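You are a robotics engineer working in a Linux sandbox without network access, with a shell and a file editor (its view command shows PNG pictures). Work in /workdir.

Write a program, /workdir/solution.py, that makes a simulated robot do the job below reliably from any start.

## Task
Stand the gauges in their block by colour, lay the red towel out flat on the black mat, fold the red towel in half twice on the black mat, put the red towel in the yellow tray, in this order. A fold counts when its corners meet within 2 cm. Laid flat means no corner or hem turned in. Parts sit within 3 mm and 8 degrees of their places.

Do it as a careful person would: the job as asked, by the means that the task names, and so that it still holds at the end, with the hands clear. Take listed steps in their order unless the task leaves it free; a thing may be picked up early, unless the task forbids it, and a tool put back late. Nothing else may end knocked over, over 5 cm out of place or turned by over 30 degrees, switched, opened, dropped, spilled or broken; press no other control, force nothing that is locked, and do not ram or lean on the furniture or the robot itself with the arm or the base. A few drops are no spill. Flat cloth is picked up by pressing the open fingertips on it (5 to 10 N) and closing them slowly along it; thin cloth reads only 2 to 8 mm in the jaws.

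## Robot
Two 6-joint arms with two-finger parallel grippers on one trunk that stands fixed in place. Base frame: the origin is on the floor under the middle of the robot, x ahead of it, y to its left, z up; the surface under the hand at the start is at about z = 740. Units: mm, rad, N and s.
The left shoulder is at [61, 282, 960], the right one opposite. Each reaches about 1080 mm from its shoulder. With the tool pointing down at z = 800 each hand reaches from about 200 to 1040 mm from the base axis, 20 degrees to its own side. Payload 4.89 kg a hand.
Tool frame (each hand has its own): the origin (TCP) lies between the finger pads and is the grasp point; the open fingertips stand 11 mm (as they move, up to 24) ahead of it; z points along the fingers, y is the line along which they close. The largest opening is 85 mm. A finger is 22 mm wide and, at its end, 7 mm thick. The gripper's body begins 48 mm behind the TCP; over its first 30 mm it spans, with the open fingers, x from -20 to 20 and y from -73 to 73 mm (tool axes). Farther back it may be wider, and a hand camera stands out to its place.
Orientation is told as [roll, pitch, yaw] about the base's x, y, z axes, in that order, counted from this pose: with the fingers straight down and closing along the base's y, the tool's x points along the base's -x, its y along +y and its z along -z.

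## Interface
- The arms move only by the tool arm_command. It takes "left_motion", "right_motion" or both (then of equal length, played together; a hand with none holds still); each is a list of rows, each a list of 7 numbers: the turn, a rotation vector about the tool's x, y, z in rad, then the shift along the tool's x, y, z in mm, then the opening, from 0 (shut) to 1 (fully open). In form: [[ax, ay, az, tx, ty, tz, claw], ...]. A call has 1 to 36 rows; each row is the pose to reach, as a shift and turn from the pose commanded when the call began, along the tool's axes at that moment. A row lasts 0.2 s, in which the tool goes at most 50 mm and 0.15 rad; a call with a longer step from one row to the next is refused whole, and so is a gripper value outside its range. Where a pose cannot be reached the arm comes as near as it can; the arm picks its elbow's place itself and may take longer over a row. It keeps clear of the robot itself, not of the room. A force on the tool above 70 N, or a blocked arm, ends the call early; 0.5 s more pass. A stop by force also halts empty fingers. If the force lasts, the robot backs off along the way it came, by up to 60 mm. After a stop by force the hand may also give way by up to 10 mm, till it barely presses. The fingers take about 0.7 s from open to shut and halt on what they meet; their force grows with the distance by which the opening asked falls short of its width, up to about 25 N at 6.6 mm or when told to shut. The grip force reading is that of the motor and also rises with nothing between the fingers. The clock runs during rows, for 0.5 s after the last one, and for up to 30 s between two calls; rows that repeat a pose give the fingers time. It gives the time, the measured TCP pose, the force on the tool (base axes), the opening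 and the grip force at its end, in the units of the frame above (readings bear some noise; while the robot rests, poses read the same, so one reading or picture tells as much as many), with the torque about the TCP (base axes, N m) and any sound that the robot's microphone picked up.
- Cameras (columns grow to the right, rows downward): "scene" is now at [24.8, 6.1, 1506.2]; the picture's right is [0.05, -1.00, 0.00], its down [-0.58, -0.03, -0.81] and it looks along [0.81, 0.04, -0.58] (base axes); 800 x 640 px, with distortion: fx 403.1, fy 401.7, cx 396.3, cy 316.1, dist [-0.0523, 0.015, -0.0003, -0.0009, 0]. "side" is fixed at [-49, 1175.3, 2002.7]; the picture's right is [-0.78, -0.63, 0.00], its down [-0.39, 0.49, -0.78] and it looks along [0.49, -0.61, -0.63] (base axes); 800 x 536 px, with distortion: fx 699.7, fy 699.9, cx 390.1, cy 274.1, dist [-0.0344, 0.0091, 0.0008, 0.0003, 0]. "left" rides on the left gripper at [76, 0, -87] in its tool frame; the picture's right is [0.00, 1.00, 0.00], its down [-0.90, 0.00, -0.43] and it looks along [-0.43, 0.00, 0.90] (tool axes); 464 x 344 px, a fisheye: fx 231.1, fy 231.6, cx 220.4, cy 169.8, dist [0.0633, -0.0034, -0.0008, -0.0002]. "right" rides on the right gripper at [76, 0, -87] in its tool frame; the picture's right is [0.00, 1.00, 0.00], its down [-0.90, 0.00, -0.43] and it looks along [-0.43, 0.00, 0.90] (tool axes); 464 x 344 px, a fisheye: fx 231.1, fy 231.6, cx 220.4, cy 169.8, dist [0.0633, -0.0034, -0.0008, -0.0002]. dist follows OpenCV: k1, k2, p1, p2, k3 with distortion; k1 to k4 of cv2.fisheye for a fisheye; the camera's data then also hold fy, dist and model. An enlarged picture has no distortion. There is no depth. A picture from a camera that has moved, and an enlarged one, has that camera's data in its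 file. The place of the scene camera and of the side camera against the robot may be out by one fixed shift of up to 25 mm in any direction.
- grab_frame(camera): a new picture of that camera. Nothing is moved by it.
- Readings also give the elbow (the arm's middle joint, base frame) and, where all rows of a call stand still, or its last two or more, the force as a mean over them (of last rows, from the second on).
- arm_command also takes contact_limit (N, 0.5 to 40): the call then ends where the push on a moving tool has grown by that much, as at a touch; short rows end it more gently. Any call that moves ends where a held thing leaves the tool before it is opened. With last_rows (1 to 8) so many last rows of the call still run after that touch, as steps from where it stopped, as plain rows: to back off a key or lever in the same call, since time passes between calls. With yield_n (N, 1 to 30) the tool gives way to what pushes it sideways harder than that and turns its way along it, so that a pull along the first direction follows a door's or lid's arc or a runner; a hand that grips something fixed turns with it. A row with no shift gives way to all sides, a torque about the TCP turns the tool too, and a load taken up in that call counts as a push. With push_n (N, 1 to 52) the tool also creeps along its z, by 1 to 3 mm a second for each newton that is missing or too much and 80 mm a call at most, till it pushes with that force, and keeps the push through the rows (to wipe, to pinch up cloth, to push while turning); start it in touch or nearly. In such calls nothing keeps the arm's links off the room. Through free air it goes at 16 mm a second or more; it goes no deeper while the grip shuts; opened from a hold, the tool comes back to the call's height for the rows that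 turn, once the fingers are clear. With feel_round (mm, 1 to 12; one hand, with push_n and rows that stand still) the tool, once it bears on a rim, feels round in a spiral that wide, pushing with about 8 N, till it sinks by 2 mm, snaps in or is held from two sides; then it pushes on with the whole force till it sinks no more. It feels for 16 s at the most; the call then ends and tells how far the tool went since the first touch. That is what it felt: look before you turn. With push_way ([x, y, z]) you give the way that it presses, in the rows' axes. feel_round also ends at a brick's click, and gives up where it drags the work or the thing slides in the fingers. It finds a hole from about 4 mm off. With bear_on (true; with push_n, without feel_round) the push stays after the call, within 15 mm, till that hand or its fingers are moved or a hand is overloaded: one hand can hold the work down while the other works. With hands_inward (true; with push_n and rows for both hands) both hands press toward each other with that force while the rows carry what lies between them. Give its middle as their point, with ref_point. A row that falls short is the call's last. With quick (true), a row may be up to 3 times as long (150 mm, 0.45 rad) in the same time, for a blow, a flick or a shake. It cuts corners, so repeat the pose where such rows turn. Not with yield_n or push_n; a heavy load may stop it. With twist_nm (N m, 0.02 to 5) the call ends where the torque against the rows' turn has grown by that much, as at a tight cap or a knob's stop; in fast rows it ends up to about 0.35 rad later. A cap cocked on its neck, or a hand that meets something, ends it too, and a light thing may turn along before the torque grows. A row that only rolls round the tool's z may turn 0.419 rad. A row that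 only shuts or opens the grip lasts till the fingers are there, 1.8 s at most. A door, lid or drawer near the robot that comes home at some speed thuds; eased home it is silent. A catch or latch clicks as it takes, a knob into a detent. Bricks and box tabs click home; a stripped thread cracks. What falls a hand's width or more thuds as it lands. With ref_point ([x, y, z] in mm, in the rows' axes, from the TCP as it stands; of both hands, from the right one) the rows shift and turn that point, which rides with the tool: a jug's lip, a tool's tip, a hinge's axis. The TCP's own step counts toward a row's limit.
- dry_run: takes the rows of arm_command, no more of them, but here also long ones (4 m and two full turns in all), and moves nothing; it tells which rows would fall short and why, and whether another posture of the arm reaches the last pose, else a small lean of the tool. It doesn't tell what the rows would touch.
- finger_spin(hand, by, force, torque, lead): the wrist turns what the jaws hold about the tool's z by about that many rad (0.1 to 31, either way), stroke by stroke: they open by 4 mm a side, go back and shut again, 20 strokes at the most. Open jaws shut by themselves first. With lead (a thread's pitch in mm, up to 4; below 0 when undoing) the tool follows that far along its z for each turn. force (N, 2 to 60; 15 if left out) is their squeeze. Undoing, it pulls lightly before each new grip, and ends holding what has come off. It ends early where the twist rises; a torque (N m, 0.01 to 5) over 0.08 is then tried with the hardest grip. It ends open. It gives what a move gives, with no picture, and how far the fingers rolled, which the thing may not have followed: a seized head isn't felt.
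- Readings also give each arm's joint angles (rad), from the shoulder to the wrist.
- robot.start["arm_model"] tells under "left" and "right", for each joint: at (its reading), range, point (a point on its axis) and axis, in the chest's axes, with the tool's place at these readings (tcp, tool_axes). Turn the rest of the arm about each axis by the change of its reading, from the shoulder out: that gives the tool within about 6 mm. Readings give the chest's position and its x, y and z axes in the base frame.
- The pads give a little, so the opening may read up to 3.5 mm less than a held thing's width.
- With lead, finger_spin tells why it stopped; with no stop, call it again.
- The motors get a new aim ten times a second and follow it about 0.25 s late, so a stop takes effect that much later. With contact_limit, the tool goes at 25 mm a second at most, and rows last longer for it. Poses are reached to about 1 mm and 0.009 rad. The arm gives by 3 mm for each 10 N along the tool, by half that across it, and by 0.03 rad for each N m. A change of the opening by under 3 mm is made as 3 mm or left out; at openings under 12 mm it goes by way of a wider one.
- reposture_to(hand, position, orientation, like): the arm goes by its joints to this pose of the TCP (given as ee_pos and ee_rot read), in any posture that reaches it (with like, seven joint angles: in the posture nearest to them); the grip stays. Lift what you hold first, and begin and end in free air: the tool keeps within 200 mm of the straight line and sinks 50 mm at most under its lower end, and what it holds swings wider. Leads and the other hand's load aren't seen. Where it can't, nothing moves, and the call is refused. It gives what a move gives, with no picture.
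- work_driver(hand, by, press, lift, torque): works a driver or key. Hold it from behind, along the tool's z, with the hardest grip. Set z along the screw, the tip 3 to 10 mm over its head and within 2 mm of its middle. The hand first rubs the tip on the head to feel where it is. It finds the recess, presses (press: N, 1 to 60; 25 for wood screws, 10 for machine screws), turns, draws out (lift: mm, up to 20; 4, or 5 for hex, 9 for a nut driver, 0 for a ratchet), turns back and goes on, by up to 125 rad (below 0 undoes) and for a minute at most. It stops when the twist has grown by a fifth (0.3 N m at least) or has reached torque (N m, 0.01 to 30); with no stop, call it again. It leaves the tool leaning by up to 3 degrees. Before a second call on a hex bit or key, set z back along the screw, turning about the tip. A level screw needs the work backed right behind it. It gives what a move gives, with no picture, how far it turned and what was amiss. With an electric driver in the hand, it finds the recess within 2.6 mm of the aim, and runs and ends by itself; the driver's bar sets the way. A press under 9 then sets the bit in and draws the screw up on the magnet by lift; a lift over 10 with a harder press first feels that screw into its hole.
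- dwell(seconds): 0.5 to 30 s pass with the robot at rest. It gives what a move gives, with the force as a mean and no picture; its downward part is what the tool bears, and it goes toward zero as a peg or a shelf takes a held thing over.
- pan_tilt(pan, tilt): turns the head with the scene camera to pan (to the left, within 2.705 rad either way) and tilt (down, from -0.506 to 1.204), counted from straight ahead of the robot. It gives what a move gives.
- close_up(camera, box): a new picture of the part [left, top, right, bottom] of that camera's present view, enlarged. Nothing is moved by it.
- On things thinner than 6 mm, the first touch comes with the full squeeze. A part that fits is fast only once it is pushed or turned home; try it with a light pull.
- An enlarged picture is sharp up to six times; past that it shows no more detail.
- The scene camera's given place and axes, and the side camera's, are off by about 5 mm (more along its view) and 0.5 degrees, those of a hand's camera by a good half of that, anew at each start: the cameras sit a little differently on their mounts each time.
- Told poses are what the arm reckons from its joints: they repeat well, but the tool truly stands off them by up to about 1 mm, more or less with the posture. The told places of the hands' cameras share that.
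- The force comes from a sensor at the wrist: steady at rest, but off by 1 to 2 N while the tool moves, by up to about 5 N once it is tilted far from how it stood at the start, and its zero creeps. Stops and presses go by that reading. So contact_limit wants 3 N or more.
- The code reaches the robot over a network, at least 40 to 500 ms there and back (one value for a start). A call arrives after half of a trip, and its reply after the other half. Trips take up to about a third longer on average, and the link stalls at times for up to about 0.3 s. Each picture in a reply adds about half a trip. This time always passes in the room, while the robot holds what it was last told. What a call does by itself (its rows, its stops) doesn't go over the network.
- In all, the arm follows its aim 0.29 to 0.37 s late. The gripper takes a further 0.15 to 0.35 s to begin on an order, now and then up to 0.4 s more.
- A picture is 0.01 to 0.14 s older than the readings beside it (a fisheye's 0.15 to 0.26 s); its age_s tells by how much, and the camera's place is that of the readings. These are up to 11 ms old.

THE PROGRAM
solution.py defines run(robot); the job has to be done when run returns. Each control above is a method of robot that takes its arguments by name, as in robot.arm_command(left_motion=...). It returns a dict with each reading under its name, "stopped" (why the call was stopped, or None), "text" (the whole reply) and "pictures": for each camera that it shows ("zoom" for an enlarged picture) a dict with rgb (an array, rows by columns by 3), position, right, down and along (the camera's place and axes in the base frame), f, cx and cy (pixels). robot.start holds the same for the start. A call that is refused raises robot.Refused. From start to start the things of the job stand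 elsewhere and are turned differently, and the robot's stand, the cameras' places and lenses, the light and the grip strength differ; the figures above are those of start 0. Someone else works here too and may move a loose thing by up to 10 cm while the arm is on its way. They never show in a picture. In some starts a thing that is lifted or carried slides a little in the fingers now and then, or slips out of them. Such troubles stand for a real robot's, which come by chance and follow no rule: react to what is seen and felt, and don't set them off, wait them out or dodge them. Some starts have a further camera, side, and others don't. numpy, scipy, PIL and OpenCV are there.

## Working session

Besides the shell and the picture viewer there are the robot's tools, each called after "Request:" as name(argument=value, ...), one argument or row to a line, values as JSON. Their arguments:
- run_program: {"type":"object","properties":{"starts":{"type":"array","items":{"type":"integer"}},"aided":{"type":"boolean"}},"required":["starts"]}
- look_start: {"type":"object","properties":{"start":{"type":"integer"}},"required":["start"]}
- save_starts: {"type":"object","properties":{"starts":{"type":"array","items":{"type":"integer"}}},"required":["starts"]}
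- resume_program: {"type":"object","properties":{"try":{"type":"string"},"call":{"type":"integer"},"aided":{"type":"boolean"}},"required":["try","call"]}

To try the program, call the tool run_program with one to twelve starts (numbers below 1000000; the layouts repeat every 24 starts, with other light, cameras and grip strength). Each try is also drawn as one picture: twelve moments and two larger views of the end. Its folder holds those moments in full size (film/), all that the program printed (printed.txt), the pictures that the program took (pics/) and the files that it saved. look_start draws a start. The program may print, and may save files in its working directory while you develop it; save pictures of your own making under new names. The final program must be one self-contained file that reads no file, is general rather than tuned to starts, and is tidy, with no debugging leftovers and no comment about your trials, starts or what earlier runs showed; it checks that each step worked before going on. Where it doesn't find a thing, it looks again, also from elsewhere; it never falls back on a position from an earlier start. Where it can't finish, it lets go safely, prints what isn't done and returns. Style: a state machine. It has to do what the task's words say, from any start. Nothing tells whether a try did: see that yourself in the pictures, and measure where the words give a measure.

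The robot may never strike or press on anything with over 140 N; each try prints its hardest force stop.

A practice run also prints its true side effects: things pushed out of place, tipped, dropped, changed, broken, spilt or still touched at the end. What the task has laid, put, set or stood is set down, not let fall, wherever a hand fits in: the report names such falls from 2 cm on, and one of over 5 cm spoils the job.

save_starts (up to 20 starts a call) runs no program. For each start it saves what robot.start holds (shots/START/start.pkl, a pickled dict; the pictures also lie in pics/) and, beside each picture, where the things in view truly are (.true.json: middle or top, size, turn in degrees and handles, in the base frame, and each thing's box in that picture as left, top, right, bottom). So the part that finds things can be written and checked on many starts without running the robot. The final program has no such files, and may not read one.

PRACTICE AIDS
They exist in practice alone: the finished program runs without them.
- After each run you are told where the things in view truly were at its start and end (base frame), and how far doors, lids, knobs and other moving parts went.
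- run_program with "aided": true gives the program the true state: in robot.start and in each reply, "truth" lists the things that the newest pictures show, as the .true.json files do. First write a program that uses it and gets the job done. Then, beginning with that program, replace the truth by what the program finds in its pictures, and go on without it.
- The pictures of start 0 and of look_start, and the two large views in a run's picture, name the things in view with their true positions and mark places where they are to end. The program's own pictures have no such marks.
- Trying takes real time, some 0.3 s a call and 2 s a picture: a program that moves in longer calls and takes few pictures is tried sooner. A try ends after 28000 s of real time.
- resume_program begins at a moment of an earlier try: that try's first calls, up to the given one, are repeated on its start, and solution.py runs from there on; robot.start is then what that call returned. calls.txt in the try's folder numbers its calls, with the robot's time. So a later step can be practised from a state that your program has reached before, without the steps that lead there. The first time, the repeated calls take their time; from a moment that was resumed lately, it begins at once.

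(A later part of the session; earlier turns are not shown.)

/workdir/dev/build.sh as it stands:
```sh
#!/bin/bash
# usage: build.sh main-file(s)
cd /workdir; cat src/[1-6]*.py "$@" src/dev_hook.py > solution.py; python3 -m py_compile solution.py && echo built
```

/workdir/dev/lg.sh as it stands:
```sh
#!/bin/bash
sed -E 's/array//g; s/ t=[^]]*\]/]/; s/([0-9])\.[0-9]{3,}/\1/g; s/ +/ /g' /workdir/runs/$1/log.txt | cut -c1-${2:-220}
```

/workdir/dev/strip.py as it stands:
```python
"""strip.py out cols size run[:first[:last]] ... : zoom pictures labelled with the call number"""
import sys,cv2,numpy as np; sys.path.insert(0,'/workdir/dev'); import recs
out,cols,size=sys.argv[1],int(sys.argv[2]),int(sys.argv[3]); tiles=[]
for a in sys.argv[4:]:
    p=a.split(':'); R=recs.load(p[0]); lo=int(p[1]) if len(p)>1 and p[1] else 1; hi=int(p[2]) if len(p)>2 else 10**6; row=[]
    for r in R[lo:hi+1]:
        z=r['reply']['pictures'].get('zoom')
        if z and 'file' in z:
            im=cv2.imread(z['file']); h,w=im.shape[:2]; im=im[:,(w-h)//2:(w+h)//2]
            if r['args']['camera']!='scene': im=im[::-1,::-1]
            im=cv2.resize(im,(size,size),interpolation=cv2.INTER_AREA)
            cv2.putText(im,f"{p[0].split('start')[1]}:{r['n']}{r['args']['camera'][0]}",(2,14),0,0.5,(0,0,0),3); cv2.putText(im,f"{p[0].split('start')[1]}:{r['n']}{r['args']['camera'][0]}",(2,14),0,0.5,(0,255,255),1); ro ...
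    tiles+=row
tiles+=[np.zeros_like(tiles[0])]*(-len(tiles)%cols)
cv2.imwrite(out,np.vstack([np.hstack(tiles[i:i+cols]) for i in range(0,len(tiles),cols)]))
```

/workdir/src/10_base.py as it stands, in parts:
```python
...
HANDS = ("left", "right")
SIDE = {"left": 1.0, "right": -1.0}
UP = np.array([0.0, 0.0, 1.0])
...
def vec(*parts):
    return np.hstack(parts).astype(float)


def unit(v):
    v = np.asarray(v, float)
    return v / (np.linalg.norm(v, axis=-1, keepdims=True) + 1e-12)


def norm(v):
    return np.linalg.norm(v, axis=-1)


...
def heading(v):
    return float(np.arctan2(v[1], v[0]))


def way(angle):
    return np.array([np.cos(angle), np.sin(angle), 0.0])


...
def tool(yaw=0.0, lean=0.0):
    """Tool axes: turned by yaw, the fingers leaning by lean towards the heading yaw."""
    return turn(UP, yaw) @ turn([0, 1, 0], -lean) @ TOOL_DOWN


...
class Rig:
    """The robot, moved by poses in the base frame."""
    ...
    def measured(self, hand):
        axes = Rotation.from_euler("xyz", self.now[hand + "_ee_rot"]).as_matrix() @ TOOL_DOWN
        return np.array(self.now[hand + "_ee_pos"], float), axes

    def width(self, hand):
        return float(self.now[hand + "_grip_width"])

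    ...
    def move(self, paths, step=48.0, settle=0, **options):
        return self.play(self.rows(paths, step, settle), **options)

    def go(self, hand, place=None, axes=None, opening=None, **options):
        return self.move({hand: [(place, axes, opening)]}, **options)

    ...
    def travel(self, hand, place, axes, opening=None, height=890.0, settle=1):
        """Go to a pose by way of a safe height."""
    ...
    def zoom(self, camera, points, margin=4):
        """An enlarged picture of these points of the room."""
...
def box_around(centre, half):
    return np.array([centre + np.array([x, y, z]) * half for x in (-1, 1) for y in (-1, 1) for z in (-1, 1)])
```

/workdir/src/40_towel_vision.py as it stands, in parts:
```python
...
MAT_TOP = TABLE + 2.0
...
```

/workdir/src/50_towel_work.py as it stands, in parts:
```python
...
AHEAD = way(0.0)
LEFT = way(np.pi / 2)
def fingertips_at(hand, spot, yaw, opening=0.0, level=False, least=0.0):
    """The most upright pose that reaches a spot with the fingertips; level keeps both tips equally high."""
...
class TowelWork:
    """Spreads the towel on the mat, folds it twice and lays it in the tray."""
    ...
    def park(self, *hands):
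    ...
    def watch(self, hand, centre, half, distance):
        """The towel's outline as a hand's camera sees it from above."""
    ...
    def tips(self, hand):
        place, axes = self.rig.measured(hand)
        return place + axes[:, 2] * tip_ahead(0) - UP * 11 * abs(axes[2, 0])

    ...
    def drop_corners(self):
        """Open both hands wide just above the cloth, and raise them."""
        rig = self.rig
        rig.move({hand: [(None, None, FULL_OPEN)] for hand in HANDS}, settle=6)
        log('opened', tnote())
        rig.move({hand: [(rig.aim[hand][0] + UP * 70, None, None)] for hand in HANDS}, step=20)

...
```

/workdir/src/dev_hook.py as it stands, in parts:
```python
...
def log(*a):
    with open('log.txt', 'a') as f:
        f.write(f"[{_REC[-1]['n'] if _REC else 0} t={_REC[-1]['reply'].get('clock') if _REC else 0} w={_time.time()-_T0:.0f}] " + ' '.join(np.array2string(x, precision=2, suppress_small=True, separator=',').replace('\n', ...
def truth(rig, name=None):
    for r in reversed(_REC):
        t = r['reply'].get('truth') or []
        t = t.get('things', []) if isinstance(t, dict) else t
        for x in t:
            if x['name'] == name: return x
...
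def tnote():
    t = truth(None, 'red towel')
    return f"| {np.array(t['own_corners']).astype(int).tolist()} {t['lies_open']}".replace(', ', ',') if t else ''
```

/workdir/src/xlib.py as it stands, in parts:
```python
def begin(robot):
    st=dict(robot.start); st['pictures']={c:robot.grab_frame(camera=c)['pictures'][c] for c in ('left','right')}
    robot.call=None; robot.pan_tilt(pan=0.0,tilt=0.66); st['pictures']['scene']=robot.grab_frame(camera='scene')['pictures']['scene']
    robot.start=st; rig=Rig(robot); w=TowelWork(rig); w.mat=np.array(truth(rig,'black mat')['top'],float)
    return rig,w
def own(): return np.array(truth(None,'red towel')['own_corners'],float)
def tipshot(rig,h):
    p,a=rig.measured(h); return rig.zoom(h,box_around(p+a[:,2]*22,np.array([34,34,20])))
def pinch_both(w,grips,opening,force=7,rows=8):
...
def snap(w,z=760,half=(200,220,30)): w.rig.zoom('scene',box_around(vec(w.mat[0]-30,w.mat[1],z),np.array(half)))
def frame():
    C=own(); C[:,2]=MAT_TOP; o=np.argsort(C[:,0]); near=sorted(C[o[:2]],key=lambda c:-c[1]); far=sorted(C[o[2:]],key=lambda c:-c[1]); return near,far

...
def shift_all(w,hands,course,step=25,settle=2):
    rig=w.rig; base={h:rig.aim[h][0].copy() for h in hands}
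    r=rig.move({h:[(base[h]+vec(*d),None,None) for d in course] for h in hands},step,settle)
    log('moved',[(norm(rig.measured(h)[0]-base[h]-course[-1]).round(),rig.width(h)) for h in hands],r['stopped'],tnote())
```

```bash
cd /workdir; cat > src/x17.py <<'E'
def tipose(spot,yaw,lean):
    ax=tool(yaw,lean); return spot-ax[:,2]*24,ax
def run(robot):
    rig=Rig(robot); w=TowelWork(rig); w.mat=vec(850,30,742)
    def conf(opt,y,d,la,lb,dz):
        if opt=='II': c=vec(810,y,830); return {'left':tipose(c+LEFT*d/2+UP*dz,-np.pi/2,la),'right':tipose(c-LEFT*d/2,np.pi/2,lb)}
        far='right' if y<30 else 'left'; near='left' if far=='right' else 'right'; c=vec(790,y,830)
        return {near:tipose(c-AHEAD*d/2+UP*dz,0.,la),far:tipose(c+AHEAD*d/2,SIDE[near]*3.1 if opt=='I' else 0.,lb)}
    for y in (-70,130):
      for opt,cases in (('II',((.5,.5,0),(.3,.3,0),(.15,.15,0),(.3,.7,90),(0,.7,90))),('I',((.7,0,0),(.4,0,0),(.6,0.3,90))),('F',((.3,-0.0,0),))):
        w.park(*HANDS); res=[]
        for la,lb,dz in cases:
            if opt=='F': lb=-0.4; la=0.4
            lb=-lb if opt=='F' else lb
            rig.move({h:[(p,a,42.)] for h,(p,a) in conf(opt,y,330 if opt=='F' else 260,la,lb,dz).items()},settle=1)
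            r=rig.move({h:[(p,a,42.)] for h,(p,a) in conf(opt,y,70,la,lb,dz).items()},step=10,settle=2)
            res.append((la,lb,dz,int(norm((w.tips('left')-w.tips('right'))[:2])),r['stopped']))
            rig.move({h:[(p,a,42.)] for h,(p,a) in conf(opt,y,300,la,lb,dz).items()},settle=1)
        log(y,opt,res)
E
dev/build.sh src/x17.py
```

```text
built
```

Request:
run_program(
  starts=[14],
  aided=true,
)

```text
start 14: the program ran to its end; ended at 167 s after 60 calls; force stops 0; side effects: none; picture: runs/021_start14/film.png
truly, at the start (base frame, mm): red pin gauge middle [717.0, 318.0, 750.0], turned -177.0 degrees; orange pin gauge middle [807.0, 220.0, 774.0], turned -90.0 degrees; yellow pin gauge middle [670.0, 206.0, 770.0], turned -164.0 degrees; green pin gauge middle [848.0, 299.0, 770.0], turned -2.0 degrees; blue pin gauge middle [670.0, 351.0, 770.0], turned -129.0 degrees; black pin gauge middle [847.0, 239.0, 770.0], turned 3.0 degrees; red towel middle [739.0, -459.0, 759.0], its own corners [[736.0, -489.0, 741.0], [766.0, -545.0, 762.0], [738.0, -514.0, 766.0], [676.0, -359.0, 741.0]], 24% lying open; black mat top [850.0, -70.0, 742.0], turned -90.0 degrees; towel tray top [1039.0, -463.0, 744.0], turned -86.0 degrees
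truly, at the end (base frame, mm): red pin gauge middle [717.0, 318.0, 750.0], turned -177.0 degrees; orange pin gauge middle [807.0, 220.0, 774.0], turned -90.0 degrees; yellow pin gauge middle [670.0, 206.0, 770.0], turned -164.0 degrees; green pin gauge middle [848.0, 299.0, 770.0], turned -2.0 degrees; blue pin gauge middle [670.0, 351.0, 770.0], turned -129.0 degrees; black pin gauge middle [847.0, 239.0, 770.0], turned 3.0 degrees; red towel middle [739.0, -459.0, 759.0], its own corners [[736.0, -489.0, 741.0], [766.0, -545.0, 762.0], [738.0, -514.0, 766.0], [676.0, -359.0, 741.0]], 24% lying open; black mat top [850.0, -70.0, 742.0], turned -90.0 degrees; towel tray top [1039.0, -463.0, 744.0], turned -86.0 degrees; grey drip stand middle [780.0, 270.0, 752.0], turned -90.0 degrees; leaflet middle [1178.0, 290.0, 873.0], turned -91.0 degrees
```

```bash
cd /workdir; dev/lg.sh 021_start14 320
```

```text
[16] -70 II [(0.5, 0.5, 0, 69, None), (0.3, 0.3, 0, 70, None), (0.15, 0.15, 0, 70, None), (0.3, 0.7, 90, 69, None), (0, 0.7, 90, 70, None)]
[26] -70 I [(0.7, 0, 0, 69, None), (0.4, 0, 0, 90, None), (0.6, 0.3, 90, 62, None)]
[30] -70 F [(0.4, 0.4, 0, 213, None)]
[46] 130 II [(0.5, 0.5, 0, 70, None), (0.3, 0.3, 0, 69, None), (0.15, 0.15, 0, 71, None), (0.3, 0.7, 90, 70, None), (0, 0.7, 90, 69, None)]
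[56] 130 I [(0.7, 0, 0, 69, None), (0.4, 0, 0, 96, None), (0.6, 0.3, 90, 69, None)]
[60] 130 F [(0.4, 0.4, 0, 233, 'stopped in row 7 (left hand): the arm was blocked (arm near the other arm); the commanded pose is now the measured one')]
```

```bash
cd /workdir
cat >> src/xlib.py <<'E'
def tipose(spot,yaw,lean):
    ax=tool(yaw,lean); return spot-ax[:,2]*24,ax
def fold1(w):
    rig=w.rig; y=w.mat[1]
    near,far=frame(); mids=[(n+f)/2 for n,f in zip(near,far)]; hem=unit(mids[0]-mids[1]); body=np.cross(hem,UP)
    pinch_both(w,{h:(m-hem*SIDE[h]*22,body) for h,m in zip(HANDS,mids)},56)
    span=norm(w.tips('left')-w.tips('right'))-1; c0=(w.tips('left')+w.tips('right'))/2; a0=heading(hem); s=1 if y>=0 else -1
    a1=np.pi/2-s*1.22; u=way(a1); n=np.cross(UP,u)*1.0; n*=np.sign(n[1]*s); c=vec(822,y-s*20,0)
    def pose(c,a,z): return {h:fingertips_at(h,vec((c+way(a)*SIDE[h]*span/2)[:2],z),a-np.pi/2-SIDE[h]*np.pi/2) for h in HANDS}
    keys=[pose(c0,a0,850),pose(c0,a0,925)]+[pose(c0+(c-n*100-c0)*t,a0+(a1-a0)*t,925) for t in np.linspace(0,1,13)[1:]]*1
    keys+=[keys[-1]]*3+[pose(c+n*d,a1,z) for d,z in ((-100,880),(-40,820),(25,772),(60,760))]
    rig.move({h:[(*k[h],None) for k in keys] for h in HANDS},step=25,settle=2); log('laid',[norm(rig.measured(h)[0]-keys[-1][h][0]).round() for h in HANDS],tnote())
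    w.drop_corners(); w.park(*HANDS); snap(w); log('fold1',tnote())
def fold2(w,lift=110,reach=84,height=22,lean=0.65,rel=10):
    rig=w.rig; y=w.mat[1]
    C=own(); a=C[np.argsort(C[:,0])]; nr,fr=a[:2].mean(0),a[2:].mean(0); u=unit(vec((fr-nr)[:2],0)); m=vec(((nr+fr)/2)[:2],MAT_TOP)
    n=np.cross(UP,u); n*=np.sign(n@(np.array(truth(None,'red towel')['centre'])-m)); A='left' if n[1]>0 else 'right'; B='right' if A=='left' else 'left'
    o=m+n*(163-16); pinch_both(w,{A:(o+UP*3,u)},64)
    ya=heading(-n); yb=heading(n)
    rig.go(A,*tipose(o+UP*lift,ya,0.15),step=20,settle=2)
    p,ax=tipose(o-n*reach+UP*height,yb,lean)
    rig.travel(B,p-ax[:,2]*100,ax,85.,height=900,settle=2); rig.zoom(B,box_around(p,np.array([90,90,60]))); snap(w,790,(120,160,70))
    rig.go(B,p,step=15,settle=2); tipshot(rig,B); log('at roll',norm(rig.measured(B)[0]-p),tnote())
    rig.move({B:[(None,None,x) for x in (70,55,40,25,10,0)]},settle=4); tipshot(rig,B); log('clamped',rig.width(B),rig.width(A),tnote())
    r=np.hypot(reach,lift-height); e0=np.arctan2(lift-height,reach); keys=[]
    for t in np.linspace(0,1,7)[1:]:
        z=lift+(185-lift)*t; e=e0*(1-t); top=o+UP*z
        keys.append({A:tipose(top,ya,0.15),B:tipose(top-(r-8*t)*(n*np.cos(e)+UP*np.sin(e)),yb,lean+(0.15-lean)*t)})
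    rig.move({h:[(*k[h],None) for k in keys] for h in HANDS},step=20,settle=2); snap(w,850,(100,130,110))
    rig.go(B,rig.aim[B][0]-n*35,step=3,contact_limit=3); rig.go(B,rig.aim[B][0]+n*3,settle=2); log('taut',norm(w.tips(A)-w.tips(B)),rig.width(A),rig.width(B),tnote()); snap(w,850,(100,130,110))
    shift_all(w,HANDS,[u*d+UP*z for d,z in ((60,0),(55,-45),(0,-105),(-65,-153),(-100,rel-185))])
    rig.move({h:[(None,None,70.)] for h in HANDS},settle=6); shift_all(w,HANDS,[(0,0,80)]); w.park(*HANDS); snap(w,750,(150,150,10)); log('fold2',tnote())
E
cat > src/x18.py <<'E'
def run(robot):
    rig,w=begin(robot); w.park(*HANDS); fold1(w); fold2(w)
    w.watch('left',vec(truth(None,'red towel')['centre'][:2],MAT_TOP),np.array([110,110]),300)
E
dev/build.sh src/xlib.py src/x18.py
```

```text
built
```

Request:
resume_program(
  try="013_start14",
  call=86,
  aided=true,
)

```text
start 14: the program ran to its end; ended at 358 s after 36 calls; force stops 0; side effects: none; picture: runs/022_start14/film.png
truly, at the start (base frame, mm): red pin gauge middle [717.0, 318.0, 750.0], turned -177.0 degrees; orange pin gauge middle [807.0, 220.0, 774.0], turned -90.0 degrees; yellow pin gauge middle [670.0, 206.0, 770.0], turned -164.0 degrees; green pin gauge middle [848.0, 299.0, 770.0], turned -2.0 degrees; blue pin gauge middle [670.0, 351.0, 770.0], turned -129.0 degrees; black pin gauge middle [847.0, 239.0, 770.0], turned 3.0 degrees; red towel middle [739.0, -459.0, 759.0], its own corners [[736.0, -489.0, 741.0], [766.0, -545.0, 762.0], [738.0, -514.0, 766.0], [676.0, -359.0, 741.0]], 24% lying open; black mat top [850.0, -70.0, 742.0], turned -90.0 degrees; towel tray top [1039.0, -463.0, 744.0], turned -86.0 degrees
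truly, at the end (base frame, mm): red pin gauge middle [717.0, 318.0, 750.0], turned -177.0 degrees; orange pin gauge middle [807.0, 220.0, 774.0], turned -90.0 degrees; yellow pin gauge middle [670.0, 206.0, 770.0], turned -164.0 degrees; green pin gauge middle [848.0, 299.0, 770.0], turned -2.0 degrees; blue pin gauge middle [670.0, 351.0, 770.0], turned -129.0 degrees; black pin gauge middle [847.0, 239.0, 770.0], turned 3.0 degrees; red towel middle [767.0, -12.0, 751.0], its own corners [[833.0, 55.0, 743.0], [849.0, 54.0, 743.0], [854.0, 20.0, 743.0], [853.0, 28.0, 743.0]], 28% lying open; black mat top [850.0, -70.0, 742.0], turned -90.0 degrees; towel tray top [1039.0, -463.0, 744.0], turned -86.0 degrees; grey drip stand middle [780.0, 270.0, 752.0], turned -90.0 degrees
```

```bash
cd /workdir; dev/lg.sh 022_start14; python3 dev/strip.py dev/v.png 5 320 022_start14
```

```text
[6] closed [(2.5, ([1.2, 0.5, 7.5]), ([801.4 , 56.5 , 743])), (2.5, ([-1.8, 0.3, 5.9]), ([ 814, -219, 743]))] None
[7] pinched [2.5, 2.5] | [[941,84,749],[657,79,743],[670,-248,744],[958,-236,743]] 0.91
[9] laid [np.float64(1.0), np.float64(0.0)] | [[698,80,754],[695,76,750],[1003,-30,743],[1000,-27,744]] 0.48
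[10] opened | [[698,79,754],[696,76,750],[1003,-30,743],[1000,-27,744]] 0.51
[13] fold1 | [[698,79,754],[696,76,750],[1003,-30,743],[1000,-27,744]] 0.51
[15] closed [(6.7, ([ 0.2, -0.2, 7.1]), ([ 801, -114, 744]))] None
[16] pinched [5.9] | [[698,64,750],[693,67,752],[995,-46,743],[986,-46,745]] 0.48
[22] at roll 0.89 | [[729,25,750],[718,29,752],[955,-76,743],[941,-73,745]] 0.32
[24] clamped 4.50 5.90 | [[767,19,752],[751,26,752],[951,-74,743],[935,-69,745]] 0.29
[28] taut 122.38 5.90 4.50 | [[842,49,845],[846,54,827],[856,17,784],[859,20,812]] 0.1
[30] moved [(np.float64(2.0), 4.5), (np.float64(1.0), 5.9)] None | [[833,54,743],[849,54,743],[854,20,743],[852,28,745]] 0.23
[32] moved [(np.float64(1.0), 70.8), (np.float64(1.0), 70.0)] None | [[833,55,743],[849,54,743],[854,20,743],[853,28,743]] 0.28
[34] fold2 | [[833,55,743],[849,54,743],[854,20,743],[853,28,743]] 0.28
[36] outline 0.28 [([829.0, -135.0], 0.8, [140, 70]), ([678.0, -78.0], 1.8, [110, 100]), ([710.0, 84.0], 2.0, [100, 130]), ([847.0, 63.0], 2.5, [130, 70]), ([860.0, 0.0], 5.0, [70, 140])] | [[833,55,743],[849,54,743],[85
```

View /workdir/dev/v.png

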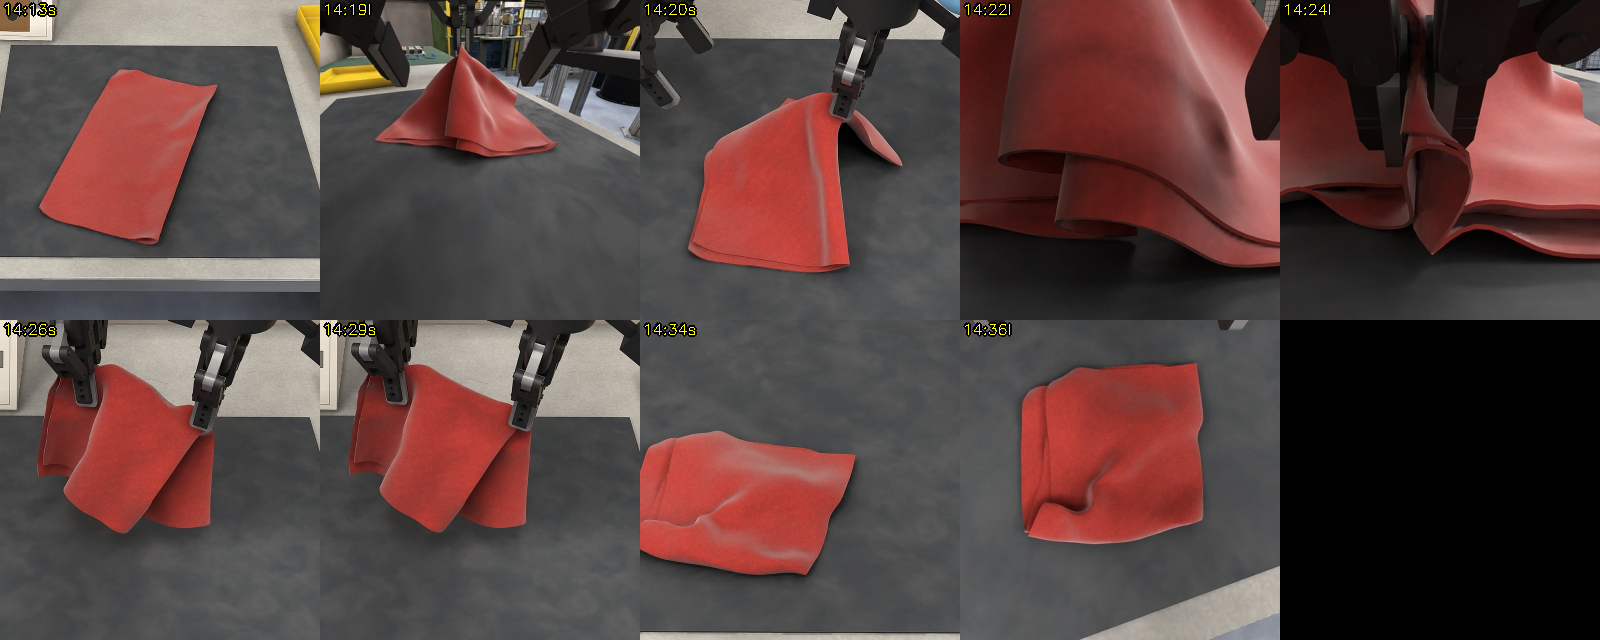

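```bash
cd /workdir && wc -l src/* dev/*
```

```text
    401 src/10_base.py
    277 src/20_gauge_vision.py
    395 src/30_gauge_work.py
     72 src/40_towel_vision.py
    251 src/50_towel_work.py
     43 src/dev_hook.py
     43 src/x1.py
     13 src/x10.py
     16 src/x11.py
     24 src/x12.py
     15 src/x13.py
     17 src/x14.py
     14 src/x15.py
     14 src/x16.py
     19 src/x17.py
      3 src/x18.py
     30 src/x2.py
     14 src/x3.py
     61 src/x4.py
     56 src/x5.py
     22 src/x6.py
     30 src/x7.py
      6 src/x8.py
     36 src/x9.py
     85 src/xlib.py
     33 dev/b1.py
     22 dev/b2.py
     31 dev/b3.py
      3 dev/build.sh
     25 dev/c1.py
     11 dev/calls.py
     14 dev/cat.py
     23 dev/geo.py
      2 dev/lg.sh
  13110 dev/m0.png
  12396 dev/m1.png
     21 dev/m1.py
     20 dev/m2.py
     15 dev/m3.py
     30 dev/p1.py
     17 dev/recs.py
     15 dev/strip.py
      3 dev/tl.sh
    284 dev/truths.txt
   6689 dev/v.png
  34721 total
```

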